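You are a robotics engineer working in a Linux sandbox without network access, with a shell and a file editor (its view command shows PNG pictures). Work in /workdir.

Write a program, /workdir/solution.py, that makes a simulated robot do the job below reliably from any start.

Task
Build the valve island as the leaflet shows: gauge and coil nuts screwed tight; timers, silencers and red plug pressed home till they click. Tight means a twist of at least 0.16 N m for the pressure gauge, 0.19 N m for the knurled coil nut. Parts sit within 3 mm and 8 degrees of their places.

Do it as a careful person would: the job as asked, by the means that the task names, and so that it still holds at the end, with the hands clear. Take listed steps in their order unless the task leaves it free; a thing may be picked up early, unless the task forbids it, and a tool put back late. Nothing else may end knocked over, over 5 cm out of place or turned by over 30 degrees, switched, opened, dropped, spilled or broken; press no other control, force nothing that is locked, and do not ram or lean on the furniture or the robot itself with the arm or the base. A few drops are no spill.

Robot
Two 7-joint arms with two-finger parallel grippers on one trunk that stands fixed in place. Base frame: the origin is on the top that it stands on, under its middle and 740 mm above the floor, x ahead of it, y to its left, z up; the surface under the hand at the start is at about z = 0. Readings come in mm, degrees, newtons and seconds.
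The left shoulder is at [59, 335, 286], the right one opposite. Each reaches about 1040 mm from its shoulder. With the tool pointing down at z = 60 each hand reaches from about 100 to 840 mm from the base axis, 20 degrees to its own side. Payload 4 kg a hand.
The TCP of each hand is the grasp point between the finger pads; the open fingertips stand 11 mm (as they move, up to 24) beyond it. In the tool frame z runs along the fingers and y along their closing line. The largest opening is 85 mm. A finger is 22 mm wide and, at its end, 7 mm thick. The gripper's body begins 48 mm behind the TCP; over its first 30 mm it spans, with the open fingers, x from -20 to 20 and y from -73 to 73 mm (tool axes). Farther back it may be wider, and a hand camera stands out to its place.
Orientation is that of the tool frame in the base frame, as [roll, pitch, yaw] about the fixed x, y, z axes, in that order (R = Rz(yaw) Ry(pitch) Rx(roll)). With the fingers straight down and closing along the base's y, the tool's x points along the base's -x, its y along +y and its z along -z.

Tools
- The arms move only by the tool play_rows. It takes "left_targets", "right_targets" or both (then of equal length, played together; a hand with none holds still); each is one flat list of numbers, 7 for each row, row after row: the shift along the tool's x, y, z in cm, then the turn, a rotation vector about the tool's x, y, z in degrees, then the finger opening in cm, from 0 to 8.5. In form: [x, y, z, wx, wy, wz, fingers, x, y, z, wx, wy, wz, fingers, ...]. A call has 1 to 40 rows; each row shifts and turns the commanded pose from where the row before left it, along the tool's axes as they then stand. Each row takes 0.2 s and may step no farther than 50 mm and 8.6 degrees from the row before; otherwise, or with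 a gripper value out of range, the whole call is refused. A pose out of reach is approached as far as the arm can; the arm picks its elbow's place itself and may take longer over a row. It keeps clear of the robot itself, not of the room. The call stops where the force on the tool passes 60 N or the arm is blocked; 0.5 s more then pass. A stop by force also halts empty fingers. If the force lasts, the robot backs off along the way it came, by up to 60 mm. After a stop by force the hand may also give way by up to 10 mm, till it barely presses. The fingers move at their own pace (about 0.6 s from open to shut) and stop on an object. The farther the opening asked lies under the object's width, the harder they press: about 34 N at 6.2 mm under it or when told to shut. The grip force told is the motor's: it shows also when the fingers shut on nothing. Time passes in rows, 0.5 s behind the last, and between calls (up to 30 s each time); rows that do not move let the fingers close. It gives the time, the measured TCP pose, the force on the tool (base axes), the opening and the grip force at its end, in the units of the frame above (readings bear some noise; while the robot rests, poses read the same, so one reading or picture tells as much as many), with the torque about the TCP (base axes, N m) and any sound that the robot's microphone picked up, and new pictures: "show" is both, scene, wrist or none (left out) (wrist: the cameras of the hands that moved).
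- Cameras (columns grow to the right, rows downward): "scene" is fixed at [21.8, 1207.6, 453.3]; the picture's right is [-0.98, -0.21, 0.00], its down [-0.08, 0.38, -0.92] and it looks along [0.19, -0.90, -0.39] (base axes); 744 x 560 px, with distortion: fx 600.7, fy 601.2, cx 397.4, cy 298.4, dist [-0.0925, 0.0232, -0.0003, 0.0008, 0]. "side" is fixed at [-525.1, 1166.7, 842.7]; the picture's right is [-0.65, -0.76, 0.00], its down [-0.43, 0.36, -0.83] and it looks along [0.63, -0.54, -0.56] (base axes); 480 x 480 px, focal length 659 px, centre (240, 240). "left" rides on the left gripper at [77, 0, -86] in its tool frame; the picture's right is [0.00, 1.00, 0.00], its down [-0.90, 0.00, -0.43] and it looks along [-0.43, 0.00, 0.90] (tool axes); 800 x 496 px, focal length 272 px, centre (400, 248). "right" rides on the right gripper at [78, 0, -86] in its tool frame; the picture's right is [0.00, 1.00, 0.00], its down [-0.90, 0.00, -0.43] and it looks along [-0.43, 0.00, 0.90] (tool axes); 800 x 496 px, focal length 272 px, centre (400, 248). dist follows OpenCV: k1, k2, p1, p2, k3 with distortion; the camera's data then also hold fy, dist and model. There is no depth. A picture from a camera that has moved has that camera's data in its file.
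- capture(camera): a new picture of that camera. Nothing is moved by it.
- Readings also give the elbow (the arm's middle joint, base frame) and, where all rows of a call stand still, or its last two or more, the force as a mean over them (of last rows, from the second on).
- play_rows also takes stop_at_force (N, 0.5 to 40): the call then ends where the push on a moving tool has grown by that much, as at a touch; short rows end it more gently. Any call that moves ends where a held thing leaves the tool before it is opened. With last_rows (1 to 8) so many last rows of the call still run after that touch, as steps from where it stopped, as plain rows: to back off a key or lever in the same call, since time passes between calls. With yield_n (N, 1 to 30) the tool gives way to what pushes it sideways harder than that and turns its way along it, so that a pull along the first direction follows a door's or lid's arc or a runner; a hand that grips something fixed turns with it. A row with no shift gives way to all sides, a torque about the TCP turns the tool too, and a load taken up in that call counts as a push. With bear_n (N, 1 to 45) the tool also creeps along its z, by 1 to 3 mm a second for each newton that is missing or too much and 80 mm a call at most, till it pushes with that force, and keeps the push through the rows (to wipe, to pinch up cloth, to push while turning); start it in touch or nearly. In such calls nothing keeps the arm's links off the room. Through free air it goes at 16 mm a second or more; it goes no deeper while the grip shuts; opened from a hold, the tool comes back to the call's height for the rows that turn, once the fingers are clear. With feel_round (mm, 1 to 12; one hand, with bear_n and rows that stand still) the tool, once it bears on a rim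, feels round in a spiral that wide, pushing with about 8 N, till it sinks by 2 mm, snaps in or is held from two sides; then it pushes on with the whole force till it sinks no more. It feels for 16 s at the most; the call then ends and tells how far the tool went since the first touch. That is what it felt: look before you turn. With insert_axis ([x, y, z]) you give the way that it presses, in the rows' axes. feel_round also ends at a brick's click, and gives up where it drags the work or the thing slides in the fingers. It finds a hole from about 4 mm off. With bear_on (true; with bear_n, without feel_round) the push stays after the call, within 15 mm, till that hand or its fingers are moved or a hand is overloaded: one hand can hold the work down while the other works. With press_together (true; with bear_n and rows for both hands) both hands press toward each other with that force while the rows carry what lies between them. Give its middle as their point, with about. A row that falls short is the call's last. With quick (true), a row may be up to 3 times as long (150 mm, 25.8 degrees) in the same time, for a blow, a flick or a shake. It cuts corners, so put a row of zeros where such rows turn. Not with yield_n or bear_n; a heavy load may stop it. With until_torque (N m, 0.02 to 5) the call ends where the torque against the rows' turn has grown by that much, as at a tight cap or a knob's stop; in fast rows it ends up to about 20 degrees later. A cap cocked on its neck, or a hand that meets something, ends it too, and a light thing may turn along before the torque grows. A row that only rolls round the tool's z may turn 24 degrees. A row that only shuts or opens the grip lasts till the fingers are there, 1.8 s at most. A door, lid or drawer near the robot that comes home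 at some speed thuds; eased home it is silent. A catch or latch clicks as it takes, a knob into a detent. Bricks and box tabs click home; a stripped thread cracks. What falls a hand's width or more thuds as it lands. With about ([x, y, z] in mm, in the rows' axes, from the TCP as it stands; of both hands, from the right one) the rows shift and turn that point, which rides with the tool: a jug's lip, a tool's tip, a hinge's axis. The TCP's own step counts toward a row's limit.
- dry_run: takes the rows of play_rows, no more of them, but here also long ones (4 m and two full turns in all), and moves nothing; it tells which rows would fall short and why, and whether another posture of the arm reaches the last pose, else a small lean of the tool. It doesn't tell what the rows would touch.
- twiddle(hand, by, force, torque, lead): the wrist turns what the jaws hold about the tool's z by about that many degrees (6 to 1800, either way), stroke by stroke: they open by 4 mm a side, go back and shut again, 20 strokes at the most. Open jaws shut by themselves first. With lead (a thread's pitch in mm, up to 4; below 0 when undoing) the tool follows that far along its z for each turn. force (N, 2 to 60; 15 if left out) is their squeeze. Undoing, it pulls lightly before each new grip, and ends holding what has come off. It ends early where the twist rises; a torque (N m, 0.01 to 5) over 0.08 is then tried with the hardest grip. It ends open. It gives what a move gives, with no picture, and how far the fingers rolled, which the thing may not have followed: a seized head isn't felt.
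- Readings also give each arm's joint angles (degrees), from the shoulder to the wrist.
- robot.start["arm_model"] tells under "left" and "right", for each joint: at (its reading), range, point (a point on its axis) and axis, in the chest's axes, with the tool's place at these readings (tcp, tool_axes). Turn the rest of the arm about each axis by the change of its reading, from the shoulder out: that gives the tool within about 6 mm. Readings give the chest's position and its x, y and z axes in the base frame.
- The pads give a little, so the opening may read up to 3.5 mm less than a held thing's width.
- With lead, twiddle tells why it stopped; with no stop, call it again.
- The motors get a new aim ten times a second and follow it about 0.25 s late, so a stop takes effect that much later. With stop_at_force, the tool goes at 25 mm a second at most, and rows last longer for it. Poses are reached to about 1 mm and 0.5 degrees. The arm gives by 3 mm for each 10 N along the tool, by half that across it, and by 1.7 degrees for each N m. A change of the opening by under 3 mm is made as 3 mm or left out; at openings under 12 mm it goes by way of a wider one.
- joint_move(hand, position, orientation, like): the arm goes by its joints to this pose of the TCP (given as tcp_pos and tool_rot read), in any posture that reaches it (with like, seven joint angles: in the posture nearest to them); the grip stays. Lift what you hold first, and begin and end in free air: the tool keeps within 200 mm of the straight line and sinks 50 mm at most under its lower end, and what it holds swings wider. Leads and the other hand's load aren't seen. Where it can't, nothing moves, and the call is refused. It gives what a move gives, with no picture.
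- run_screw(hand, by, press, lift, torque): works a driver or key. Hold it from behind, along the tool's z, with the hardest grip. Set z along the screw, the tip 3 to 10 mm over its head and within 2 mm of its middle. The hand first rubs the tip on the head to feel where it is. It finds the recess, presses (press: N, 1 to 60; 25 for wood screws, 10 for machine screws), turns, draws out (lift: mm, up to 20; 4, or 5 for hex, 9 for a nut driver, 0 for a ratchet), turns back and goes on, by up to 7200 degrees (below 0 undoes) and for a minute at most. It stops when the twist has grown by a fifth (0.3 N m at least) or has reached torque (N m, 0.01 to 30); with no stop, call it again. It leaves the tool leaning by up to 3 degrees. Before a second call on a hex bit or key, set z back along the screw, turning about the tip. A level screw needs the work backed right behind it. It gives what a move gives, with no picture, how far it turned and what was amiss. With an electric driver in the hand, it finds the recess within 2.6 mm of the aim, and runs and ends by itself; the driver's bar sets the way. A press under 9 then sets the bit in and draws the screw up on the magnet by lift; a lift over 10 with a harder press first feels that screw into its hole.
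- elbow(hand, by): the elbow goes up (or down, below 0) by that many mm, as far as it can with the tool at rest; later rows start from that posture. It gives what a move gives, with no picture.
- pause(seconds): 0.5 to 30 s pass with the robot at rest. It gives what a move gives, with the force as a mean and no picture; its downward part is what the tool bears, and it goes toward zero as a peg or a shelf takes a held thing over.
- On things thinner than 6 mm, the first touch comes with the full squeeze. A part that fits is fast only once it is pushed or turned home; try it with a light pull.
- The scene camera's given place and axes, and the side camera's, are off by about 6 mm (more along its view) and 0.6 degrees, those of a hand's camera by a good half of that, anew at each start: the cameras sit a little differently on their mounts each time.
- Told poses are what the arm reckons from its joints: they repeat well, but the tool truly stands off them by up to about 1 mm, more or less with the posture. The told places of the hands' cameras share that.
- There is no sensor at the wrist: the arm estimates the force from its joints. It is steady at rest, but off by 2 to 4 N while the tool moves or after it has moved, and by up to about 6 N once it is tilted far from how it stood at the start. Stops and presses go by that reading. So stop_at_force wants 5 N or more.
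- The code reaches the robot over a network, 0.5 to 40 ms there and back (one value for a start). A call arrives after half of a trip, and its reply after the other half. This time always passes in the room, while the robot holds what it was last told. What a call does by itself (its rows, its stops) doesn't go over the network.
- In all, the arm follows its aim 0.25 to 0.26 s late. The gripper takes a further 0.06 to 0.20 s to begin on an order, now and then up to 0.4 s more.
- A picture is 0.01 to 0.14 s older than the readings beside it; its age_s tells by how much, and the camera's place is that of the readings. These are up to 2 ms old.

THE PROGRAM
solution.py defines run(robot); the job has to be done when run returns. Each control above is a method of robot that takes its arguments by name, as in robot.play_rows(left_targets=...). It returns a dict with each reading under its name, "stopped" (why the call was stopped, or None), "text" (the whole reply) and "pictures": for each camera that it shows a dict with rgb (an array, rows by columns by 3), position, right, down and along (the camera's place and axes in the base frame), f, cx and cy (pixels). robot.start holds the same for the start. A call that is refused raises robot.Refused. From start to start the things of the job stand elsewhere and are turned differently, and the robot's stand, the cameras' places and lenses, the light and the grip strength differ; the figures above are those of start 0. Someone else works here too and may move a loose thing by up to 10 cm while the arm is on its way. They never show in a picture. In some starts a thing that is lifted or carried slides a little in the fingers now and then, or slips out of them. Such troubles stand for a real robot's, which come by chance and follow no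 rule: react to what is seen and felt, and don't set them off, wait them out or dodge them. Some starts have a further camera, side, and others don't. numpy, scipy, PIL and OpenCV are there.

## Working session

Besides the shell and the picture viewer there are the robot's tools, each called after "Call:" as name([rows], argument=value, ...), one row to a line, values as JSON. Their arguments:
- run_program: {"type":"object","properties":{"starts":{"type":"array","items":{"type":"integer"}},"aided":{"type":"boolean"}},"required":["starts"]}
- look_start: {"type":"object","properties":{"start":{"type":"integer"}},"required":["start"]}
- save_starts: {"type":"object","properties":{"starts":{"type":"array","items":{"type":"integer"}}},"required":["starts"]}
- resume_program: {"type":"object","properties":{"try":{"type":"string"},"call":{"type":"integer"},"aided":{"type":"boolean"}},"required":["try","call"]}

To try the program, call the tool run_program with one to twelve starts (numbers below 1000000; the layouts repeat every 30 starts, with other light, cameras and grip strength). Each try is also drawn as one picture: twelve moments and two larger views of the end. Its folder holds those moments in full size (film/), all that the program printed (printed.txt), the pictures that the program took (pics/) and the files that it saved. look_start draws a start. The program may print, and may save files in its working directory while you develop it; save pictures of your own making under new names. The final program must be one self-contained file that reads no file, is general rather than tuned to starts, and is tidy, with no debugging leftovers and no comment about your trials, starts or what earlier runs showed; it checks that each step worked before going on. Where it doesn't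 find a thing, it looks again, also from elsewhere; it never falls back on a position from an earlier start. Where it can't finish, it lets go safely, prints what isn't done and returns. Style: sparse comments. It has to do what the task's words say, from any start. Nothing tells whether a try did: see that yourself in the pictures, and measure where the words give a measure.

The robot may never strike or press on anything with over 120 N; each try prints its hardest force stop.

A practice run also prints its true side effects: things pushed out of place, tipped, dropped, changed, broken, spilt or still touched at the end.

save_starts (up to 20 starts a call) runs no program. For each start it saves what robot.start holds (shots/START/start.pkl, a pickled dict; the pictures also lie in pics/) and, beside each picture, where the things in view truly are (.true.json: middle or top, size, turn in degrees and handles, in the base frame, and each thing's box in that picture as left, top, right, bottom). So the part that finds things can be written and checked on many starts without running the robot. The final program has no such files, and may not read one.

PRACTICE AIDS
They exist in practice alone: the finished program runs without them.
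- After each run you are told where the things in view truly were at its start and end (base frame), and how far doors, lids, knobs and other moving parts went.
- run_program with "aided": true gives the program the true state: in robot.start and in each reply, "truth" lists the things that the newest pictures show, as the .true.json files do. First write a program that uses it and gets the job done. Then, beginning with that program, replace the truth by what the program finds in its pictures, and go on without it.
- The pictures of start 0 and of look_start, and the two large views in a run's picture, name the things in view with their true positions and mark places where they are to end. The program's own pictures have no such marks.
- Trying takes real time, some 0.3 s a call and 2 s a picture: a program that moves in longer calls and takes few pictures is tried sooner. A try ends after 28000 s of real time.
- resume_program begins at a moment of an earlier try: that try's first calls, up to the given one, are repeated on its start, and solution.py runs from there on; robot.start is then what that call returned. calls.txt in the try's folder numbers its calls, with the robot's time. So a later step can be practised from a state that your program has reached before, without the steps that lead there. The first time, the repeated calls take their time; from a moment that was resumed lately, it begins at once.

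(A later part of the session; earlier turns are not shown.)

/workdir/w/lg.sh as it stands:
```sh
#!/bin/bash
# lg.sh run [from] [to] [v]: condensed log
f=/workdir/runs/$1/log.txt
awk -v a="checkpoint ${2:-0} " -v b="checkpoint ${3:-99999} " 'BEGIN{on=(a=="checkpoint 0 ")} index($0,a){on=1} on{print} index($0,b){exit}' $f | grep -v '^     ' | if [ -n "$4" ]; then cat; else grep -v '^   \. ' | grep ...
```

```bash
cd /workdir && cat src/70_job*
```

```text
# ---------------------------------------------------------------- what is known of the bench

class Station:
    """The manifold, what stands round it, the parts that have been found, and the pictures that are still true."""

    def __init__(self):
        self.base, self.fitted, self.loose, self.views = None, [], [], []
        self.last_seen = None

    @property
    def things(self):
        placed = (MANIFOLD, RACK, SURROUNDINGS) if self.base is not None else ()
        return [Thing(TRUNK, frame())] + [Thing(body, self.base) for body in placed] + self.fitted + self.loose

    def hiders(self, but=None):
        return [thing for thing in self.things if thing.body is not SURROUNDINGS and thing is not but]

    def free_seats(self, kind):
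        seats = self.base @ kind.seats
        return np.array([seat for seat in seats if all(part.kind is not kind or apart(part.pose, seat)[0] > 10 for part in self.fitted)])

    def at_hand(self, kind):
        return [part for part in self.loose if part.kind is kind]

    def missing(self, kind):
        return len(kind.seats) - sum(part.kind is kind for part in self.fitted + self.loose)

    def cells(self, step):
        """A grid of points on the bench, the manifold and the rack."""
        xs, ys = (np.arange(*limits, step) for limits in BENCH)
        points = lifted(grid(xs, ys), 0)
        for body in (MANIFOLD, RACK):
            points[body.distance(points + 10 * Z) < 0, 2] = body.bulk[0, 6]
        return apply(self.base, points).reshape(len(xs), len(ys), 3)

    def bench_colour(self, views):
        points = self.cells(20).reshape(-1, 3)
        return np.median(np.vstack([view.image[view.pixels(points[view.sees(points + Z, self.hiders())])] for view in views]), 0)

    def detect(self):
        """Adds those missing parts that the pictures show."""
        cells = self.cells(3)
        points = cells.reshape(-1, 3) + 10 * Z
        visible = np.array([view.sees(points, self.hiders()) for view in self.views])
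        for kind in filter(self.missing, ORDER):
            for part, _ in find_parts(kind, self.missing(kind), self.views, self.hiders(), cells, visible.reshape(-1, *cells.shape[:2])):
                if all(thing.body.distance(apply(inv(thing.pose), part.middle[None]))[0] > 2 for thing in self.hiders()):
                    note("found", kind.name, part.middle, part.pose, _)
                    self.loose.append(part)
                    near = length(points - part.middle) < 150
                    visible[:, near] &= ~np.array([part.hides(points[near], view.eye, 2) for view in self.views])

    def base_in(self, view, held=()):
        """The manifold's pose as one picture has it, which takes up the arm's own small errors."""
        things = [thing for thing in self.hiders() if thing.body is not MANIFOLD] + list(held)
        base, share = fit(MANIFOLD, self.base, [view], things, (0.6, 0.6, 0.3, 0.02, 0.02, 0.1))
        note("local base", base[:3, 3] - self.base[:3, 3], share)
        return base if share > 0.3 else self.base


# ---------------------------------------------------------------- the job

class Job:
    def __init__(self, robot):
        self.robot, self.station = robot, Station()
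        self.arms = [Arm(robot, side) for side in ("left", "right")]
        self.arm, self.troubles = None, (Setback, robot.Refused)

    def travel(self, goal):
        self.arm.travel(goal, Relief(self.station.things))

    def park(self, arm):
        goal = arm.above(80 if arm.side == "left" else -30, 340, 400)
        if apart(arm.aim, goal)[0] > 20:
            arm.travel(goal, Relief(self.station.things))

    def use(self, arm):
        if arm is not self.arm:
            self.park(next(other for other in self.arms if other is not arm))
            self.arm = arm
        if self.station.base is not None and not arm.camera.calibrated:
            self.calibrate()

    # ------------------------------------------------------------ looking

    def find_station(self):
        station = self.station
        bases = [find_manifold(View(arm.camera, arm.pose, 85, self.robot.start["pictures"][arm.side]["rgb"])) for arm in self.arms]
        station.base = next((base for base in bases if base is not None), None)
        for number, bearing, reach in ((0, 15, 280), (0, 50, 360), (0, -15, 360), (1, 62, 620), (0, 75, 440), (1, 30, 420)):
            if station.base is None:
                self.use(self.arms[number])
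                self.travel(self.arm.above(bearing, reach, 380))
                station.base = find_manifold(self.arm.look())
        if station.base is None:
            raise Setback("the manifold is nowhere to be seen")
        self.use(min(self.arms, key=lambda arm: abs(length((arm.shoulder - station.base[:3, 3])[:2]) - 450)))

    def viewpoints(self, targets, distances):
        """Poses from which the hand's camera looks at some points."""
        arm, poses = self.arm, []
        for target, distance, turn, tilt in product(targets, distances, range(0, 360, 30), (-15, 0, 20)):
            R = rot(Z, turn) @ rot(Y, tilt) @ DOWN
            poses.append(frame(R, target - R @ (distance * unit(Z - 0.2 * X) + arm.camera.mount[:3, 3])))
        poses = np.array(poses)
        poses = poses[arm.strain(poses) < 3]
        return poses[Relief(self.station.things).clear(shifted(poses, -20 * Z), arm.cloud)]

    def look_from(self, poses):
        views, poses = [], list(poses)
        while poses:
            with suppress(Setback):
                self.travel(poses.pop(self.arm.way_to(np.array(poses)).argmin()))
                views.append(self.arm.look())
        return views

    def calibrate(self):
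        """Looks at the manifold from all round, to learn where it is and how the camera sits."""
        station, camera = self.station, self.arm.camera
        first = not any(arm.camera.calibrated for arm in self.arms)
        poses = self.viewpoints([apply(station.base, TOP * Z)], (210, 290))
        views = self.look_from(poses[spread_out(np.hstack([(poses @ camera.mount)[:, :3, 3], 100 * poses[:, :3, 0]]), 6 if first else 4)])
        if len(views) < 3:
            raise Setback(f"the {self.arm.side} hand can't get to look at the manifold")
        camera.white = station.bench_colour(views)
        things = [thing for thing in station.hiders() if thing.body is not MANIFOLD]
        base = calibrate(camera, views, station.base, things, (10, 10, 0.6, 0.05, 0.05, 2) if first else (1, 1, 0.5, 0.02, 0.02, 0.1))
        share = fit(MANIFOLD, base, views, things, np.full(6, 0.01), reaches=(2,))[1]
        note("calibrated", base, np.degrees(base[1, 0]), (inv(camera.told) @ camera.mount)[:3, 3], rotvec((inv(camera.told) @ camera.mount)[:3, :3]), share, camera.white)
        if share < 0.35:
            camera.mount = camera.told
            raise Setback("the pictures of the manifold don't agree")
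        camera.calibrated = True
        station.base = base if first else station.base
        station.views += views

    def survey(self, count):
        """Looks where the bench has been seen least, and most of all where a part went missing."""
        station, arm = self.station, self.arm
        points, things = station.cells(25).reshape(-1, 3) + 8 * Z, station.hiders()

        def sharpness(view):
            return view.sees(points, things) * ramp(length(points - view.eye), 550, 180)

        need = np.exp(-2.0 * sum(map(sharpness, station.views), np.zeros(len(points))))
        targets = apply(station.base, grid((-200, -20, 160), (-200, 0, 190), [0]))
        if station.last_seen is not None:
            need *= 1 + 30 * ramp(length((points - station.last_seen)[:, :2]), 190, 90)
            targets = [*targets, station.last_seen * [1, 1, 0]]
        poses = self.viewpoints(targets, (230, 310))
        gains = np.array([sharpness(View(arm.camera, pose, arm.opening)) for pose in poses])
        chosen = []
        for _ in range(count):
            chosen.append((gains @ need / (1 + 0.02 * arm.way_to(poses))).argmax())
            need *= np.exp(-2.0 * gains[chosen[-1]])
        station.views = station.views[-8:] + self.look_from(poses[chosen])

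    def search(self, *kinds):
        """Looks for the missing parts until all are found or enough has been tried."""
        station = self.station
        for attempt in range(4):
            if any(map(station.missing, kinds)):
                self.survey(2 if station.last_seen is not None and attempt == 0 else 3)
                station.detect()
        station.last_seen = None

    def forget(self, part, why):
        self.station.loose.remove(part)
        self.station.last_seen = part.middle
        raise Setback(f"the {part.kind.name} {why}")

    def confirm(self, part):
        """Measures a loose part again from close by."""
        view, kind = self.arm.look(), part.kind
        poses = np.array([turned(part.pose, Z, angle, part.middle) for angle in (0, 90, 180, 270)])
        shifts = grid(*[np.arange(-8, 9, 2)] * 2, [0])
        others = self.station.hiders(but=part)
        pose, score = max(judged(kind, part.pose, [view], others, (2, 2, 0.3, 0.5, 0.5, 4)),
                          best_pose(kind, poses, shifts, [view], others, (3, 3, 0.3, 0.5, 0.5, 8)), key=lambda f: f[1])
        note("confirm", kind.name, apply(pose, kind.body.middle) - part.middle, apart(pose, part.pose)[1], score)
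        if score < FAIR:
            self.station.views = [view]
            self.forget(part, "isn't where it was seen")
        part.pose = min(pose @ kind.twins, key=lambda twin: apart(twin, part.pose)[1])

    def measure_grasp(self, view):
        """Corrects where the held part sits between the fingers; tells whether it has slid."""
        arm = self.arm
        kind, tool, expected = arm.part.kind, view.tool[:3, :3], view.tool @ inv(arm.grasp)
        was_up = expected[:3, :3] @ arm.part.pose[2, :3]
        level = unit(np.cross(tool[:, 1], was_up))
        axes = np.column_stack([level, tool[:, 1], np.cross(level, tool[:, 1])])
        fits = [judged(kind, shifted(expected, x * level), [view], [], (1, 0.2, 0.4, 0.3, 1, 0.3), axes=axes, doubt=200)
                for x in (0, -2.5, 2.5)]
        steady = max(fits, key=lambda f: f[1] / (1 + 0.03 * apart(f[0], expected)[0]))
        poses = turned(expected, tool[:, 1], np.arange(-40, 41, 10), apply(view.tool, 15 * Z))
        shifts = grid(np.arange(-10, 11, 2), [0], np.arange(-10, 11, 2)) @ tool.T
        slid = best_pose(kind, poses, shifts, [view], [], (3, 0.2, 3, 0.3, 6, 0.3), axes=tool, doubt=200)
        pose, score = slid if slid[1] > 1.3 * steady[1] + 0.01 else steady
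        note("in hand", *[x for p, s in (steady, slid) for x in ((p - expected)[:3, 3] @ tool, rotvec(p[:3, :3] @ expected[:3, :3].T) @ tool, 100 * s)], "SLID" * (pose is slid[0]))
        arm.grasp = inv(pose) @ view.tool
        return max(np.divide(apart(pose, expected), (6, 6))) > 1

    def height_over(self, kind, seat):
        """How far a part stands above its seat, or None if it isn't there from here or from elsewhere."""
        station, views = self.station, [self.arm.look()]
        for again in (True, False):
            local = station.base_in(views[-1], [Thing(kind.body, seat)]) @ inv(station.base) @ seat
            fits = [judged(kind, shifted(local, z * Z), views[-1:], station.hiders(), (0.3, 0.3, 3, 0.5, 0.5, 1))
                    for z in np.arange(0, min(kind.entry, 14) + 1, 2.5)]
            pose, score = max(fits, key=lambda f: f[1])
            note("height", kind.name, (pose - local)[:3, 3], apart(pose, local)[1], score)
            if score > FAIR:
                return pose[2, 3] - local[2, 3]
            if again:
                points = apply(seat, kind.body.cloud)
                poses = self.viewpoints([points.mean(0)], (170, 230))
                seen = [View(self.arm.camera, pose, self.arm.opening).sees(points, station.hiders()).mean() for pose in poses]
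                views += self.look_from(poses[np.argsort(0.01 * self.arm.way_to(poses) - seen)[:1]])

    # ------------------------------------------------------------ handling

    def planner(self, parts):
        station = self.station
        return Planner(parts, station.free_seats(parts[0].kind), station.base, self.arms, station.things)

    def fetch(self, kind):
        """Picks up a part of a kind; tells whether it is held in a way that suits its seat."""
        station = self.station
        for _ in range(3):
            grip = self.planner(station.at_hand(kind)).pick(self.arm)
            self.use(grip.arm)
            arm, part, grasp = grip.arm, grip.part, inv(grip.part.pose) @ grip.tool
            arm.opening = min(grip.width + grip.play, 85)
            self.travel(shifted(grip.tool, HOVER * Z))
            self.confirm(part)
            tool = part.pose @ grasp
            relief = Relief([thing for thing in station.things if thing is not part])
            if max(np.divide(apart(tool, grip.tool), (12, 12))) < 1 and effort(arm, tool[None], grip.width, relief, grip.play)[0] < NEVER:
                break
        else:
            self.forget(part, "doesn't look the same twice")
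        arm.go(shifted(tool, 42 * Z))
        for height in (14, 5, 0):
            if arm.steer(tool[:3, 3] + height * Z, 5, stop_at_force=9):
                break
        station.views = []
        if arm.pose[2, 3] > tool[2, 3] + 2.5:
            self.forget(part, "can't be reached: the fingers met something")
        arm.set_fingers(0)
        if not -4.5 < arm.reading("grip_width") - grip.width < 3:
            arm.set_fingers(grip.width + grip.play)
            self.forget(part, "isn't between the fingers")
        station.loose.remove(part)
        arm.part, arm.width = part, grip.width
        arm.grasp = grasp @ frame(p=(inv(tool) @ arm.pose)[:3, 3] * [1, 0, 1])
        return grip.fitting

    def carry(self, to_seat):
        """Brings the held part over a seat or a free spot; gives the pose it is to get there, and whether that is a seat."""
        arm, station = self.arm, self.station
        for _ in range(3):
            goal, seated = self.planner([arm.part]).put(arm, to_seat)
            self.travel(shifted(goal @ arm.grasp, (arm.part.kind.entry + 12 if seated else 45) * Z))
            view = arm.look()
            if not self.measure_grasp(view):
                break
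            to_seat = False
        if seated:
            goal = station.base_in(view, [Thing(arm.part.body, arm.carried)]) @ inv(station.base) @ goal
        arm.go(frame((goal @ arm.grasp)[:3, :3], arm.aim[:3, 3]))
        return goal, seated

    def put_down(self, goal):
        arm, part = self.arm, self.arm.part
        for height, step in ((25, 45), (6, 5), (-1.5, 1.5)):
            if arm.steer(goal[:3, 3] + height * Z, step, stop_at_force=6 if height < 0 else 9):
                break
        part.pose = shifted(arm.carried, (goal - arm.carried)[2, 3] * Z)
        blocked = arm.carried[2, 3] > goal[2, 3] + 8
        if blocked:
            raise Setback(f"something is in the way of the {part.kind.name}")
        arm.release()
        self.station.loose.append(part)
        arm.shift(HOVER * Z)

    def enter(self, seat):
        """Sets the held part's tip into what takes it, feeling round if it lands on the rim."""
        arm, kind = self.arm, self.arm.part.kind
        mouth = seat[:3, 3] + kind.entry * Z
        for height in (6, 2.5):
            arm.steer(mouth + height * Z, 3, stop_at_force=8)
        arm.steer(mouth - (kind.lead + 3) * Z, 1.2 if kind.lead < 10 else 2.5, stop_at_force=6)
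        for attempt in range(4):
            note("enter", (arm.carried[:3, 3] - mouth))
            if mouth[2] - arm.carried[2, 3] > kind.lead:
                return
            if attempt < 3:
                arm.feel(2 + attempt, 9)
        arm.steer(mouth + 9 * Z)
        raise Setback(f"the {kind.name} doesn't find its way in")

    def push(self, depth, force):
        """Pushes straight down by a depth, and on up to a force; then eases off."""
        arm = self.arm
        if not arm.go(shifted(arm.pose, -(depth + GIVE * force) * Z), 1.3, stop_at_force=force):
            arm.go(arm.pose)

    def press_home(self, kind, seat, height):
        """Presses on a part's top with the shut fingers."""
        arm, top = self.arm, seat[:3, 3] + kind.body.extent(Z) * Z
        turns = np.array([rot(Z, turn) @ rot(Y, tilt) @ DOWN for turn, tilt in product(range(0, 360, 15), (0, -10, 10, -20, 20))])
        tips = fingertip(0) * Z - 9 * np.sign(turns[:, 2:, 0].round(2)) * X
        tools = frame(turns, top - np.einsum("nij,nj->ni", turns, tips))
        cost = effort(arm, shifted(tools, 2 * Z), 0, Relief(self.station.things), 0) + 0.4 * arm.way_to(tools)
        if cost.min() >= NEVER:
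            raise Setback(f"there is no room to press the {kind.name}")
        tool, arm.opening = tools[cost.argmin()], 0
        self.travel(shifted(tool, (height + 25) * Z))
        for above in (10, 4):
            arm.steer(tool[:3, 3] + (height + above) * Z, 4, stop_at_force=9)
        self.push(height + 5, 36)
        arm.shift(HOVER * Z)

    def strokes(self, tools, width, centre):
        """The best of some poses to begin a clockwise stroke from, and how far it may go."""
        turns = np.arange(0, 301, 15)
        cost = effort(self.arm, turned(tools[:, None], Z, -turns, centre), width, Relief(self.station.things))
        room = np.cumprod(cost < min(cost.min() + 14, NEVER), 1)
        merit = room.sum(1) * (1 + 0.3 * leans_alike(tools, self.arm.aim)) - (cost * room).sum(1) / np.maximum(room.sum(1), 1) / 2
        return tools[merit.argmax()], turns[max(room[merit.argmax()].sum() - 1, 0)]

    def twist(self, degrees, step, pitch, centre):
        """Shuts the fingers and turns them clockwise; gives how far, and whether the torque ended it."""
        arm, self.arm.opening = self.arm, 0
        angles = np.linspace(0, degrees, int(np.ceil(degrees / step)) + 1)
        poses = shifted(turned(arm.aim, Z, -angles, centre), np.outer(-angles / 360 * pitch, Z))
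        stopped = arm.play(poses, until_torque=0.35, quick=bool(step > 8.5))
        return angles[apart(poses, arm.pose)[1].argmin()], bool(stopped)

    def screw_home(self, kind, seat, left):
        """Screws a part down stroke by stroke, till it stops the hand twice running or the fingers slip round it."""
        arm, pitch, centre = self.arm, kind.thread[0], seat[:3, 3]
        width, axial = kind.widths[0], kind.grasps[kind.grasps[:, 2, 2] < -0.85]
        start, room = self.strokes((shifted(seat, Z) @ kind.twins[:, None] @ axial).reshape(-1, 4, 4), width, centre)
        if room < 45:
            raise Setback(f"there is no room to turn the {kind.name}")
        arc, stops, arm.opening = turned(start, Z, -np.arange(0, room + 1, 5), centre), 0, width + 10
        if arm.aim[2, 3] > start[2, 3] + 15 or apart(arm.aim, arc)[1].min() > 6:
            arm.travel(shifted(start, 35 * Z), Relief(self.station.things + [Thing(kind.body, shifted(seat, kind.entry * Z))]))
            arm.go(start, 5, stop_at_force=12)
        while stops < 2 and left > -500:
            arm.play([arm.aim, *arc[:apart(arc, arm.aim)[1].argmin() + 1][::4][::-1]], quick=True)
            if length((arm.pose - start)[:2, 3]) > 1.5:
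                arm.steer(start[:3, 3])
            fast = not stops and (kind is NUT or left > room + 250)
            turned_by, stopped = self.twist(room if not stops else min(room, 120), 24 if fast else 7.5, pitch, centre)
            held = abs(arm.reading("grip_width") - width) < 4
            left, stops, arm.opening = left - turned_by, (stops * (turned_by < 45) + 1) * stopped, width + 10
            note("stroke", turned_by, stopped, left, arm.reading("wrist_torque"), arm.reading("finger_force"))
            if not held:
                break
        arm.set_fingers(width + 10)
        return held

    def mount(self, seat):
        """Sets the held part on its seat and lets go; gives the degrees that it still has to be turned."""
        arm, kind = self.arm, self.arm.part.kind
        self.enter(seat)
        arm.clicked, left = False, kind.thread and kind.thread[1]
        if kind.thread:
            left -= self.twist(self.strokes(arm.aim[None], arm.width, seat[:3, 3])[1], 8, kind.thread[0], seat[:3, 3])[0]
        elif kind.short:
            arm.steer(seat[:3, 3] + kind.short * Z, 1.3, stop_at_force=8)
        elif kind.clicks:
            self.push(arm.carried[2, 3] - seat[2, 3], 28)
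            if not arm.clicked and arm.carried[2, 3] > seat[2, 3] + 4:
                arm.feel(3, 25)
        note("let go at", arm.carried[2, 3] - seat[2, 3], arm.clicked)
        arm.release()
        return left

    def fasten(self, kind, seat, left):
        """Screws or presses home a part that stands on its seat, and looks whether it is down."""
        arm, station, presses = self.arm, self.station, 0
        station.last_seen = seat[:3, 3]
        for _ in range(4):
            fast = self.screw_home(kind, seat, left) if kind.thread else arm.clicked or presses > 1 or not kind.clicks
            if arm.aim[2, 3] < seat[2, 3] + kind.body.extent(Z) + 35:
                arm.shift(HOVER * Z)
            height = self.height_over(kind, seat)
            if height is None:
                raise Setback(f"the {kind.name} didn't stay on its seat")
            if fast and height < 3:
                station.fitted.append(Thing(kind.body, seat, kind))
                station.last_seen = None
                return
            if kind.thread:
                left = height / kind.thread[0] * 360
            else:
                self.press_home(kind, seat, height)
                presses += 1
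        raise Setback(f"the {kind.name} doesn't go home")

    def advance(self, kind):
        """Brings a part of a kind to its seat, or a step nearer."""
        station = self.station
        if station.last_seen is not None or not station.at_hand(kind):
            self.search(kind)
        if station.at_hand(kind):
            goal, seated = self.carry(self.fetch(kind))
            return self.fasten(kind, goal, self.mount(goal)) if seated else self.put_down(goal)
        for seat in station.free_seats(kind):
            if self.height_over(kind, seat) is not None:
                self.arm.clicked = False
                return self.fasten(kind, seat, 360)
        raise Setback(f"no {kind.name} is to be seen")

    def get_clear(self):
        """Puts down what the hand holds, and lifts it out of the work."""
        arm = self.arm
        if arm and arm.part:
            self.put_down(self.carry(False)[0])
        elif arm and arm.aim[2, 3] < 125:
            arm.shift(HOVER * Z)

    def persist(self, step, done, tries):
        """Repeats a step until something is done; tells whether that came about."""
        for _ in range(tries):
            note("checkpoint", self)
            if done():
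                break
            try:
                if self.arm and self.arm.part:
                    self.get_clear()
                step()
            except self.troubles as trouble:
                print(f"Trying again: {trouble}.")
                with suppress(*self.troubles):
                    self.get_clear()
        return done()

    def build(self):
        station = self.station
        if self.persist(self.find_station, lambda: self.arm and self.arm.camera.calibrated, 3):
            self.search(*ORDER)
            for kind in ORDER:
                if not self.persist(partial(self.advance, kind), lambda: not len(station.free_seats(kind)), 9 + 4 * len(kind.seats)):
                    break

    def finish(self):
        """Takes both hands clear, and says what isn't done."""
        for arm in self.arms:
            with suppress(*self.troubles):
                if arm.part:
                    arm.shift(-arm.aim[2, 3] * Z, 5, stop_at_force=6)
                    arm.release()
                self.park(arm)
        for kind in ORDER:
            count = len(kind.seats) - sum(part.kind is kind for part in self.station.fitted)
            if count:
                print(f"Not done: {count} of {len(kind.seats)}, {kind.name}.")


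def run(robot):
    job = Job(robot)
    note("begin", job)
    try:
        job.build()
    finally:
        job.finish()
```

```bash
cd /workdir && ls -la --time-style=full-iso runs/015_start8 | head -12; ls -la --time-style=full-iso runs/015_start2 | head -12;  W=260 bash w/lg.sh 015_start17; echo ------; W=260 bash w/lg.sh 015_start12
```

```text
total 23428
drwxr-xr-x  4 agent agent    4096 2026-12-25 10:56:03.195428595 +0000 .
drwxr-xr-x 26 agent agent    4096 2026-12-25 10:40:42.291389753 +0000 ..
-rw-r--r--  1 agent agent    5014 1970-01-01 00:00:00.000000000 +0000 calls.txt
drwxr-xr-x  2 agent agent    4096 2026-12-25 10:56:03.175428594 +0000 film
-rw-r--r--  1 agent agent 1323016 1970-01-01 00:00:00.000000000 +0000 film.png
-rw-r--r--  1 agent agent   82233 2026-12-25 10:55:34.110096440 +0000 log.txt
drwxr-xr-x  2 agent agent    4096 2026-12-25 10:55:28.655785419 +0000 pics
-rw-r--r--  1 agent agent     314 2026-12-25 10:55:34.110096440 +0000 printed.txt
-rw-r--r--  1 agent agent   80062 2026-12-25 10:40:40.931141379 +0000 solution.py
-rw-r--r--  1 agent agent     851 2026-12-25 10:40:41.843622692 +0000 state0.pkl
-rw-r--r--  1 agent agent    3476 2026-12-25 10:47:30.206215915 +0000 state106.pkl
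total 24768
drwxr-xr-x  4 agent agent    4096 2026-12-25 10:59:44.027437909 +0000 .
drwxr-xr-x 26 agent agent    4096 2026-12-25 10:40:42.291389753 +0000 ..
-rw-r--r--  1 agent agent    7190 1970-01-01 00:00:00.000000000 +0000 calls.txt
drwxr-xr-x  2 agent agent    4096 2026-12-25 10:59:43.999437908 +0000 film
-rw-r--r--  1 agent agent 1385803 1970-01-01 00:00:00.000000000 +0000 film.png
-rw-r--r--  1 agent agent   91202 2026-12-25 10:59:18.679436840 +0000 log.txt
drwxr-xr-x  2 agent agent    4096 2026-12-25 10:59:09.851547170 +0000 pics
-rw-r--r--  1 agent agent    1974 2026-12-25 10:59:18.679436840 +0000 printed.txt
-rw-r--r--  1 agent agent   80062 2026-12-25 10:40:42.298488197 +0000 solution.py
-rw-r--r--  1 agent agent     851 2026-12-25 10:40:43.203389791 +0000 state0.pkl
-rw-r--r--  1 agent agent    1285 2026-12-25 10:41:32.762788372 +0000 state13.pkl
== checkpoint 0 fitted 0 cpu 0
manifold 7 0.18
manifold 4 0.11
manifold 0 0
manifold 4 0.58
calibrated <[209.7, 214.7, 0.3] z[0.0, 0.0, 1.0] x[1.0, 0.01, -0.0]> 0.39 [-0.17,4.5,-0.71] [0.09,0.5,-0.27] 0.64 [162.71,158.95,147.24]
== checkpoint 18 fitted 0 cpu 2
found pressure gauge [172.81,446.33,20.14] <[172.9, 428.1, 20.3] z[-0.0, 1.0, -0.01] x[-0.0, 0.01, 1.0]> 0.35
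found coil [401.24,219.41,17.76] <[416.9, 216.5, -0.3] z[0.0, -0.0, 1.0] x[0.98, -0.19, -0.0]> 0.58
found coil [310.34,306.8,17.8] <[307.9, 322.6, -0.2] z[-0.01, 0.0, 1.0] x[-0.16, 0.99, -0.0]> 0.56
found coil [247.06,15.51,18.91] <[234.4, 5.9, 0.8] z[-0.01, 0.0, 1.0] x[-0.8, -0.6, -0.01]> 0.52
found coil nut [287.29,199.92,6.75] <[287.3, 199.9, -0.2] z[0.0, -0.0, 1.0] x[1.0, 0.0, -0.0]> 0.65
found coil nut [282.99,-65.08,7.22] <[283.0, -65.1, 0.2] z[0.0, -0.0, 1.0] x[1.0, -0.0, -0.0]> 0.46
found coil nut [408.26,11.96,5.6] <[408.0, 12.0, -1.4] z[0.03, -0.01, 1.0] x[1.0, -0.0, -0.03]> 0.38
found timer [235.0,328.06,14.96] <[235.1, 328.1, -0.2] z[-0.0, -0.0, 1.0] x[0.02, 1.0, 0.0]> 0.63
found timer [292.18,136.34,14.84] <[292.3, 136.3, -0.3] z[-0.01, 0.0, 1.0] x[0.74, 0.67, 0.0]> 0.57
found timer [193.05,-48.01,15.42] <[193.1, -48.2, 0.3] z[-0.01, 0.01, 1.0] x[-0.26, 0.97, -0.01]> 0.49
found silencer [117.74,137.28,8.11] <[140.1, 146.9, 8.2] z[-0.92, -0.4, -0.0] x[-0.0, -0.0, 1.0]> 0.54
found silencer [122.04,439.13,7.54] <[146.4, 437.9, 7.6] z[-1.0, 0.05, -0.0] x[-0.0, 0.0, 1.0]> 0.47
found red plug [276.14,431.91,9.17] <[273.5, 447.5, 8.4] z[0.17, -0.98, 0.05] x[-0.01, 0.05, 1.0]> 0.41
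== checkpoint 24 fitted 0 cpu 20
pick left pressure gauge [172.81,446.33,20.14] cost 75.67 <[172.7, 465.2, 29.6] z[0.0, -0.71, -0.7] x[-0.0, 0.7, -0.71]> [73.0,50.0,121.0,-15.0,54.0,-3.0] 40 10
!! Trying again: the right hand didn't get to its place.
== checkpoint 25 fitted 0 cpu 21
pick left pressure gauge [172.81,446.33,20.14] cost 75.67 <[172.7, 465.2, 29.6] z[0.0, -0.71, -0.7] x[-0.0, 0.7, -0.71]> [73.0,50.0,121.0,-15.0,54.0,-3.0] 40 10
!! Trying again: the right hand didn't get to its place.
== checkpoint 26 fitted 0 cpu 22
pick left pressure gauge [172.81,446.33,20.14] cost 75.67 <[172.7, 465.2, 29.6] z[0.0, -0.71, -0.7] x[-0.0, 0.7, -0.71]> [73.0,50.0,121.0,-15.0,54.0,-3.0] 40 10
!! Trying again: the right hand didn't get to its place.
== checkpoint 27 fitted 0 cpu 23
pick left pressure gauge [172.81,446.33,20.14] cost 75.67 <[172.7, 465.2, 29.6] z[0.0, -0.71, -0.7] x[-0.0, 0.7, -0.71]> [73.0,50.0,121.0,-15.0,54.0,-3.0] 40 10
!! Trying again: the right hand didn't get to its place.
!! Not done: 1 of 1, pressure gauge.
!! Not done: 3 of 3, coil.
!! Not done: 3 of 3, coil nut.
!! Not done: 3 of 3, timer.
!! Not done: 2 of 2, silencer.
!! Not done: 1 of 1, red plug.
------
== checkpoint 0 fitted 0 cpu 0
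manifold 8 0.09
manifold 4 0.08
manifold 2 0.59
calibrated <[210.4, 515.5, -1.1] z[0.0, 0.0, 1.0] x[1.0, -0.01, -0.0]> -0.56 [2.33,-6.68,12.61] [-0.93,-0.24,0.31] 0.55 [161.79,190.88,196.02]
== checkpoint 15 fitted 0 cpu 1
found pressure gauge [371.11,600.48,16.83] <[371.2, 600.4, 35.1] z[-0.0, 0.01, -1.0] x[-1.0, 0.0, 0.0]> 0.35
found coil [349.22,487.79,16.81] <[364.7, 492.0, -1.2] z[-0.0, 0.0, 1.0] x[0.96, 0.26, 0.0]> 0.52
found coil [48.67,489.76,17.38] <[56.7, 475.9, -0.6] z[0.0, 0.0, 1.0] x[0.5, -0.86, 0.0]> 0.42
found coil [34.5,605.17,17.47] <[50.0, 609.3, -0.5] z[-0.01, 0.0, 1.0] x[0.97, 0.26, 0.0]> 0.30
found coil nut [149.4,330.67,5.74] <[149.4, 330.7, -1.3] z[-0.0, 0.0, 1.0] x[1.0, -0.0, 0.0]> 0.37
found coil nut [3.68,244.13,6.18] <[3.7, 244.1, -0.8] z[-0.0, -0.0, 1.0] x[1.0, -0.0, 0.0]> 0.34
found coil nut [346.64,366.27,7.51] <[346.9, 366.2, 0.5] z[-0.03, 0.01, 1.0] x[1.0, 0.0, 0.03]> 0.33
found timer [398.68,552.51,14.12] <[398.7, 552.6, -1.0] z[0.0, -0.0, 1.0] x[-0.49, 0.87, 0.0]> 0.44
found timer [225.93,332.56,14.79] <[225.7, 332.5, -0.4] z[0.02, 0.01, 1.0] x[-0.98, 0.18, 0.02]> 0.39
found timer [408.91,361.45,14.2] <[409.1, 361.5, -1.0] z[-0.01, 0.0, 1.0] x[0.96, 0.28, 0.01]> 0.31
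found silencer [183.34,396.39,8.68] <[201.9, 380.6, 8.5] z[-0.76, 0.65, 0.01] x[0.0, -0.0, 1.0]> 0.40
found silencer [417.69,469.71,6.62] <[412.5, 445.9, 6.7] z[0.21, 0.98, -0.0] x[0.0, 0.0, 1.0]> 0.35
== checkpoint 29 fitted 0 cpu 22
pick left pressure gauge [371.11,600.48,16.83] cost 1064.60 <[371.1, 612.3, 0.9] z[-0.0, -0.87, 0.49] x[0.01, 0.49, 0.87]> [61.0,125.0,0.0,-87.0,155.0,109.0] 40 10
!! Trying again: there is no way to take the pressure gauge where it lies.
pick left pressure gauge [371.11,600.48,16.83] cost 1064.60 <[371.1, 612.3, 0.9] z[-0.0, -0.87, 0.49] x[0.01, 0.49, 0.87]> [61.0,125.0,0.0,-87.0,155.0,109.0] 40 10
!! Trying again: there is no way to take the pressure gauge where it lies.
pick left pressure gauge [371.11,600.48,16.83] cost 1064.60 <[371.1, 612.3, 0.9] z[-0.0, -0.87, 0.49] x[0.01, 0.49, 0.87]> [61.0,125.0,0.0,-87.0,155.0,109.0] 40 10
!! Trying again: there is no way to take the pressure gauge where it lies.
pick left pressure gauge [371.11,600.48,16.83] cost 1064.60 <[371.1, 612.3, 0.9] z[-0.0, -0.87, 0.49] x[0.01, 0.49, 0.87]> [61.0,125.0,0.0,-87.0,155.0,109.0] 40 10
!! Trying again: there is no way to take the pressure gauge where it lies.
!! Not done: 1 of 1, pressure gauge.
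!! Not done: 3 of 3, coil.
!! Not done: 3 of 3, coil nut.
!! Not done: 3 of 3, timer.
!! Not done: 2 of 2, silencer.
!! Not done: 1 of 1, red plug.
```

```bash
cd /workdir && W=240 bash w/lg.sh 015_start8 | grep -v "^stroke" | head -150
```

```text
== checkpoint 0 fitted 0 cpu 0
manifold 4 0.65
manifold 5 0.74
calibrated <[260.2, 164.7, -0.8] z[0.0, 0.0, 1.0] x[1.0, -0.0, -0.0]> -0.17 [0.98,-3.44,1.87] [-1.02,0.22,0.28] 0.60 [143.5,134.88,121.03]
== checkpoint 13 fitted 0 cpu 1
found pressure gauge [129.17,265.03,17.71] <[129.2, 265.1, -0.5] z[-0.0, -0.0, 1.0] x[1.0, -0.0, 0.0]> 0.38
found coil [443.52,265.54,18.73] <[428.0, 266.8, 0.4] z[-0.02, 0.01, 1.0] x[-1.0, 0.09, -0.02]> 0.41
found coil [450.49,82.8,17.69] <[461.4, 71.7, -0.7] z[0.01, -0.03, 1.0] x[0.69, -0.72, -0.03]> 0.39
found coil nut [129.91,186.33,6.36] <[129.9, 186.3, -0.6] z[0.0, 0.0, 1.0] x[1.0, -0.0, -0.0]> 0.53
found coil nut [371.01,-29.64,6.23] <[371.0, -29.6, -0.8] z[-0.0, -0.01, 1.0] x[1.0, 0.0, 0.0]> 0.43
found coil nut [402.21,153.84,6.3] <[402.2, 153.9, -0.7] z[0.0, -0.0, 1.0] x[1.0, -0.0, -0.0]> 0.40
found timer [113.52,-53.76,14.17] <[113.4, -53.7, -1.0] z[0.01, -0.01, 1.0] x[0.6, 0.8, -0.0]> 0.44
found timer [97.22,127.44,14.8] <[97.2, 127.4, -0.4] z[0.0, 0.0, 1.0] x[-0.09, 1.0, -0.0]> 0.38
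found timer [244.4,-22.16,14.63] <[244.4, -22.2, -0.5] z[-0.0, 0.0, 1.0] x[-0.11, 0.99, -0.0]> 0.31
found silencer [344.25,182.03,7.09] <[351.2, 205.4, 7.1] z[-0.29, -0.96, 0.0] x[-0.0, 0.0, 1.0]> 0.51
found silencer [177.98,397.86,6.05] <[196.5, 413.7, 6.0] z[-0.76, -0.65, 0.0] x[0.0, 0.0, 1.0]> 0.47
found red plug [465.93,375.26,8.18] <[450.6, 379.2, 8.8] z[0.97, -0.25, -0.04] x[0.03, -0.01, 1.0]> 0.32
found coil [475.94,-76.54,17.78] <[476.4, -92.5, -0.3] z[0.01, -0.0, 1.0] x[0.04, -1.0, -0.0]> 0.46
== checkpoint 37 fitted 0 cpu 36
pick right pressure gauge [129.17,265.03,17.71] cost 8.30 <[131.6, 262.5, 40.0] z[-0.18, 0.18, -0.97] x[0.68, -0.68, -0.26]> [77.0,50.0,83.0,20.0,40.0,107.0] 40 10
confirm pressure gauge [2.8,-0.97,-0.61] 0.36 0.61
put True <[217.2, 144.9, 25.7] z[0.0, 0.0, 1.0] x[1.0, -0.0, -0.0]> cost 6.25 <[220.0, 146.6, 67.0] z[-0.22, -0.13, -0.97] x[0.84, 0.48, -0.26]> [66.0,49.0,79.0,10.0,64.0,31.0]
   truth in hand [-1.62,-0.22,-1.6] -117.00 0
in hand [5.95,-0.44,-1.44] [-0.07,2.96,0.03] 15.33 [9.36,-0.06,-4.86] [-0.01,7.18,0.0] 12.32 
put False <[184.8, 25.0, -0.6] z[0.0, 0.0, 1.0] x[1.0, 0.0, 0.0]> cost 46.69 <[184.9, 24.1, 40.9] z[-0.16, -0.27, -0.95] x[0.48, 0.82, -0.31]> [68.0,43.0,102.0,3.0,53.0,6.0]
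   truth in hand [-2.7,-5.92,-2.76] -86.00 3
in hand [2.47,0.31,0.16] [0.05,1.81,-0.02] 14.49 [-3.54,-0.62,8.72] [-0.58,-1.0,0.17] 17.77 
== checkpoint 54 fitted 0 cpu 38
pick right pressure gauge [184.53,25.2,17.64] cost 6.26 <[184.5, 25.1, 40.4] z[0.0, 0.0, -1.0] x[0.87, 0.5, 0.0]> [71.0,34.0,120.0,0.0,26.0,41.0] 40 10
confirm pressure gauge [-3.54,-6.44,-0.5] 90.00 0.70
put True <[217.2, 144.9, 25.7] z[0.0, 0.0, 1.0] x[1.0, -0.0, -0.0]> cost 5.88 <[217.4, 145.2, 66.5] z[-0.0, -0.0, -1.0] x[0.71, 0.71, -0.0]> [72.0,42.0,94.0,-0.0,45.0,27.0]
   truth in hand [-1.3,-1.7,1.36] -72.00 1
in hand [1.71,-0.85,-0.29] [-0.3,0.69,0.0] 11.99 [-3.75,-0.23,12.49] [-0.16,6.59,-0.01] 9.82 
local base [1.12,1.31,-0.22] 0.32
enter [0.51,1.64,-4.66]
let go at 2.25 False
local base [-1.36,-1.7,0.17] 0.48
height pressure gauge [-0.35,-1.19,-1.99] 0.62 0.67
== checkpoint 89 fitted 1 cpu 39
pick right coil [450.49,82.8,17.69] cost 8.87 <[457.5, 75.2, 32.0] z[-0.01, 0.03, -1.0] x[-0.69, 0.72, 0.03]> [45.0,51.0,80.0,2.0,48.0,-90.0] 30 10
confirm coil [-4.46,3.15,-0.21] 1.76 0.59
put True <[302.0, 108.7, 31.3] z[0.0, 0.0, 1.0] x[1.0, -0.0, -0.0]> cost 6.06 <[296.7, 108.7, 64.2] z[-0.0, -0.0, -1.0] x[-1.0, 0.0, 0.0]> [62.0,42.0,94.0,-0.0,44.0,-118.0]
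   truth in hand [2.2,0.3,0.45] -90.00 1
in hand [0.7,-0.87,-0.01] [-0.22,-0.61,-0.57] 22.10 [-10.32,-0.14,8.11] [0.02,-3.28,-0.04] 10.55 
local base [-1.72,-0.63,0.52] 0.51
enter [0.02,0.13,-9.61]
enter [-1.93,-0.01,-45.45]
let go at -0.15 False
local base [-1.66,-0.65,0.43] 0.48
height coil [0.81,0.21,-1.26] 0.82 0.57
== checkpoint 106 fitted 2 cpu 39
pick right coil [443.52,265.54,18.73] cost 10.57 <[433.2, 266.5, 33.0] z[0.02, -0.01, -1.0] x[-1.0, 0.09, -0.02]> [59.0,71.0,34.0,-1.0,75.0,-116.0] 30 10
confirm coil [-3.4,-0.92,-0.42] 0.36 0.57
put True <[302.4, 220.7, 31.2] z[0.0, 0.0, 1.0] x[1.0, -0.0, -0.0]> cost 6.55 <[295.9, 220.7, 63.3] z[-0.0, -0.0, -1.0] x[1.0, -0.0, -0.0]> [67.0,53.0,70.0,-0.0,58.0,67.0]
   truth in hand [-2.58,0.62,-0.29] -90.00 1
in hand [1.22,-0.61,0.12] [-0.36,-0.28,-0.29] 14.56 [-7.94,0.05,9.89] [-0.06,-5.23,0.1] 8.11 
local base [2.17,0.91,0.42] 0.48
enter [0.26,-0.09,-9.57]
enter [0.72,0.31,-45.17]
let go at 0.13 False
local base [1.51,0.78,0.64] 0.38
height coil [-0.61,0.21,1.47] 0.87 0.41
== checkpoint 123 fitted 3 cpu 40
pick right coil [475.94,-76.54,17.78] cost 15.08 <[476.6, -86.6, 32.3] z[-0.01, 0.0, -1.0] x[0.04, -1.0, -0.0]> [30.0,44.0,98.0,1.0,39.0,117.0] 30 10
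confirm coil [0.02,-3.64,0.02] 0.75 0.54
put True <[302.2, 164.7, 31.2] z[0.0, 0.0, 1.0] x[1.0, -0.0, -0.0]> cost 9.56 <[296.4, 164.7, 63.5] z[-0.0, -0.0, -1.0] x[1.0, -0.0, -0.0]> [64.0,47.0,83.0,-0.0,50.0,65.0]
   truth in hand [-2.39,0.12,-0.15] -90.00 1
in hand [1.34,-0.66,-0.23] [-0.08,-0.45,-0.4] 15.30 [-8.11,0.07,6.52] [0.02,0.85,0.08] 8.59 
local base [2.33,0.7,0.27] 0.52
enter [0.07,0.12,-8.94]
enter [0.96,0.2,-44.86]
let go at 0.44 False
local base [2.43,0.68,0.33] 0.46
height coil [-0.34,0.34,3.2] 0.36 0.35
!! Trying again: there is no room to press the coil.
== checkpoint 141 fitted 3 cpu 40
found coil [285.5,162.93,49.23] <[301.6, 163.0, 31.3] z[-0.01, -0.01, 1.0] x[1.0, -0.01, 0.01]> 0.33
pick right coil [285.5,162.93,49.23] cost 37.55 <[295.4, 162.7, 63.8] z[0.01, 0.01, -1.0] x[-1.0, 0.01, -0.01]> [64.0,46.0,84.0,-0.0,49.0,-115.0] 30 10
confirm coil [-1.89,0.95,-0.18] 0.57 0.54
put True <[302.2, 164.7, 31.2] z[0.0, 0.0, 1.0] x[1.0, -0.0, -0.0]> cost 9.56 <[296.7, 164.7, 64.1] z[-0.0, -0.0, -1.0] x[-1.0, 0.0, 0.0]> [64.0,47.0,83.0,-0.0,50.0,-115.0]
   truth in hand [1.92,-0.04,-2.71] -90.00 1
in hand [1.96,-0.66,-0.74] [-0.1,-1.66,-0.26] 11.99 [-5.14,0.04,8.59] [-0.06,0.86,0.11] 10.38 
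local base [0.08,-0.86,-0.11] 0.30
enter [0.5,-0.09,5.45]
enter [-2.82,0.65,-5.52]
enter [-4.24,-0.17,-41.5]
enter [-4.34,-0.92,-41.2]
!! Trying again: the coil doesn't find its way in.
put False <[400.9, 74.4, -0.7] z[0.0, 0.0, 1.0] x[1.0, 0.0, 0.0]> cost 49.55 <[398.4, 75.1, 31.6] z[-0.03, -0.0, -1.0] x[-1.0, 0.0, 0.03]> [49.0,48.0,87.0,2.0,46.0,-132.0]
   truth in hand [4.53,0.62,-3.08] -90.00 1
in hand [2.24,-0.23,1.3] [-0.23,1.79,0.17] 17.11 [-10.27,-0.2,3.67] [-0.16,-18.35,0.1] 14.28 
== checkpoint 170 fitted 3 cpu 45
pick right coil [385.44,74.33,17.33] cost 9.66 <[395.5, 74.2, 31.9] z[-0.0, 0.01, -1.0] x[-1.0, 0.0, 0.0]> [50.0,47.0,90.0,0.0,43.0,-130.0] 30 10
confirm coil [4.12,0.02,-0.05] 0.47 0.58
put True <[302.2, 164.7, 31.2] z[0.0, 0.0, 1.0] x[1.0, -0.0, -0.0]> cost 9.75 <[296.5, 164.7, 63.0] z[-0.0, -0.0, -1.0] x[-1.0, 0.0, 0.0]> [64.0,47.0,83.0,-0.0,50.0,-115.0]
   truth in hand [2.41,-0.29,1.16] -90.00 0
in hand [0.93,-1.03,-0.27] [-0.38,-0.7,-0.53] 22.26 [-7.77,-0.16,3.44] [-0.1,-10.68,0.06] 12.22 
local base [0.19,-0.59,-0.43] 0.30
enter [-0.46,0.1,-8.82]
enter [-3.1,-1.63,-44.87]
let go at 0.43 False
local base [-0.1,-0.7,-0.34] 0.26
height coil [-0.14,-1.14,-3.49] 1.36 0.36
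== checkpoint 187 fitted 4 cpu 46
pick right coil nut [402.21,153.84,6.3] cost 22.96 <[409.3, 153.8, 28.7] z[-0.26, 0.0, -0.97] x[-0.97, -0.0, 0.26]> [48.0,62.0,57.0,12.0,71.0,-137.0] 25 10
confirm coil nut [-2.56,-1.03,-0.02] 0.04 0.59
put True <[302.4, 220.7, 67.2] z[0.0, 0.0, 1.0] x[1.0, -0.0, -0.0]> cost 19.49 <[296.8, 215.2, 97.1] z[0.18, 0.18, -0.97] x[0.69, 0.68, 0.26]> [70.0,42.0,88.0,-11.0,37.0,33.0]
!! Trying again: the coil nut slipped out of the fingers.
== checkpoint 196 fitted 4 cpu 46
pick right coil nut [371.01,-29.64,6.23] cost 23.14 <[377.8, -31.6, 28.6] z[-0.25, 0.07, -0.97] x[-0.93, 0.25, 0.26]> [35.0,45.0,99.0,16.0,47.0,-142.0] 25 10
confirm coil nut [-1.78,-0.91,-0.02] 0.05 0.60
put True <[302.2, 164.7, 67.2] z[0.0, 0.0, 1.0] x[1.0, -0.0, -0.0]> cost 22.02 <[307.3, 159.6, 96.5] z[-0.18, 0.18, -0.97] x[-0.68, 0.69, 0.26]> [55.0,43.0,86.0,19.0,50.0,-92.0]
   truth in hand [1.48,-1.11,0.73] 173.00 1
in hand [0.73,-0.29,0.27] [-0.05,-0.22,-0.01] 7.66 [-10.75,-0.49,4.25] [-0.07,-30.92,-0.02] 9.27 
local base [-1.8,0.52,0.1] 0.57
enter [-0.16,1.39,-1.96]
let go at 6.54 False
local base [-0.82,-1.16,0.56] 0.64
height coil nut [0.6,-0.88,0.31] 0.22 0.24
local base [0.43,0.34,-0.16] 0.65
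height coil nut [0.03,-0.16,8.59] 0.06 0.17
!! Trying again: the coil nut didn't stay on its seat.
!! Not done: 3 of 3, coil nut.
!! Not done: 3 of 3, timer.
!! Not done: 2 of 2, silencer.
!! Not done: 1 of 1, red plug.
```

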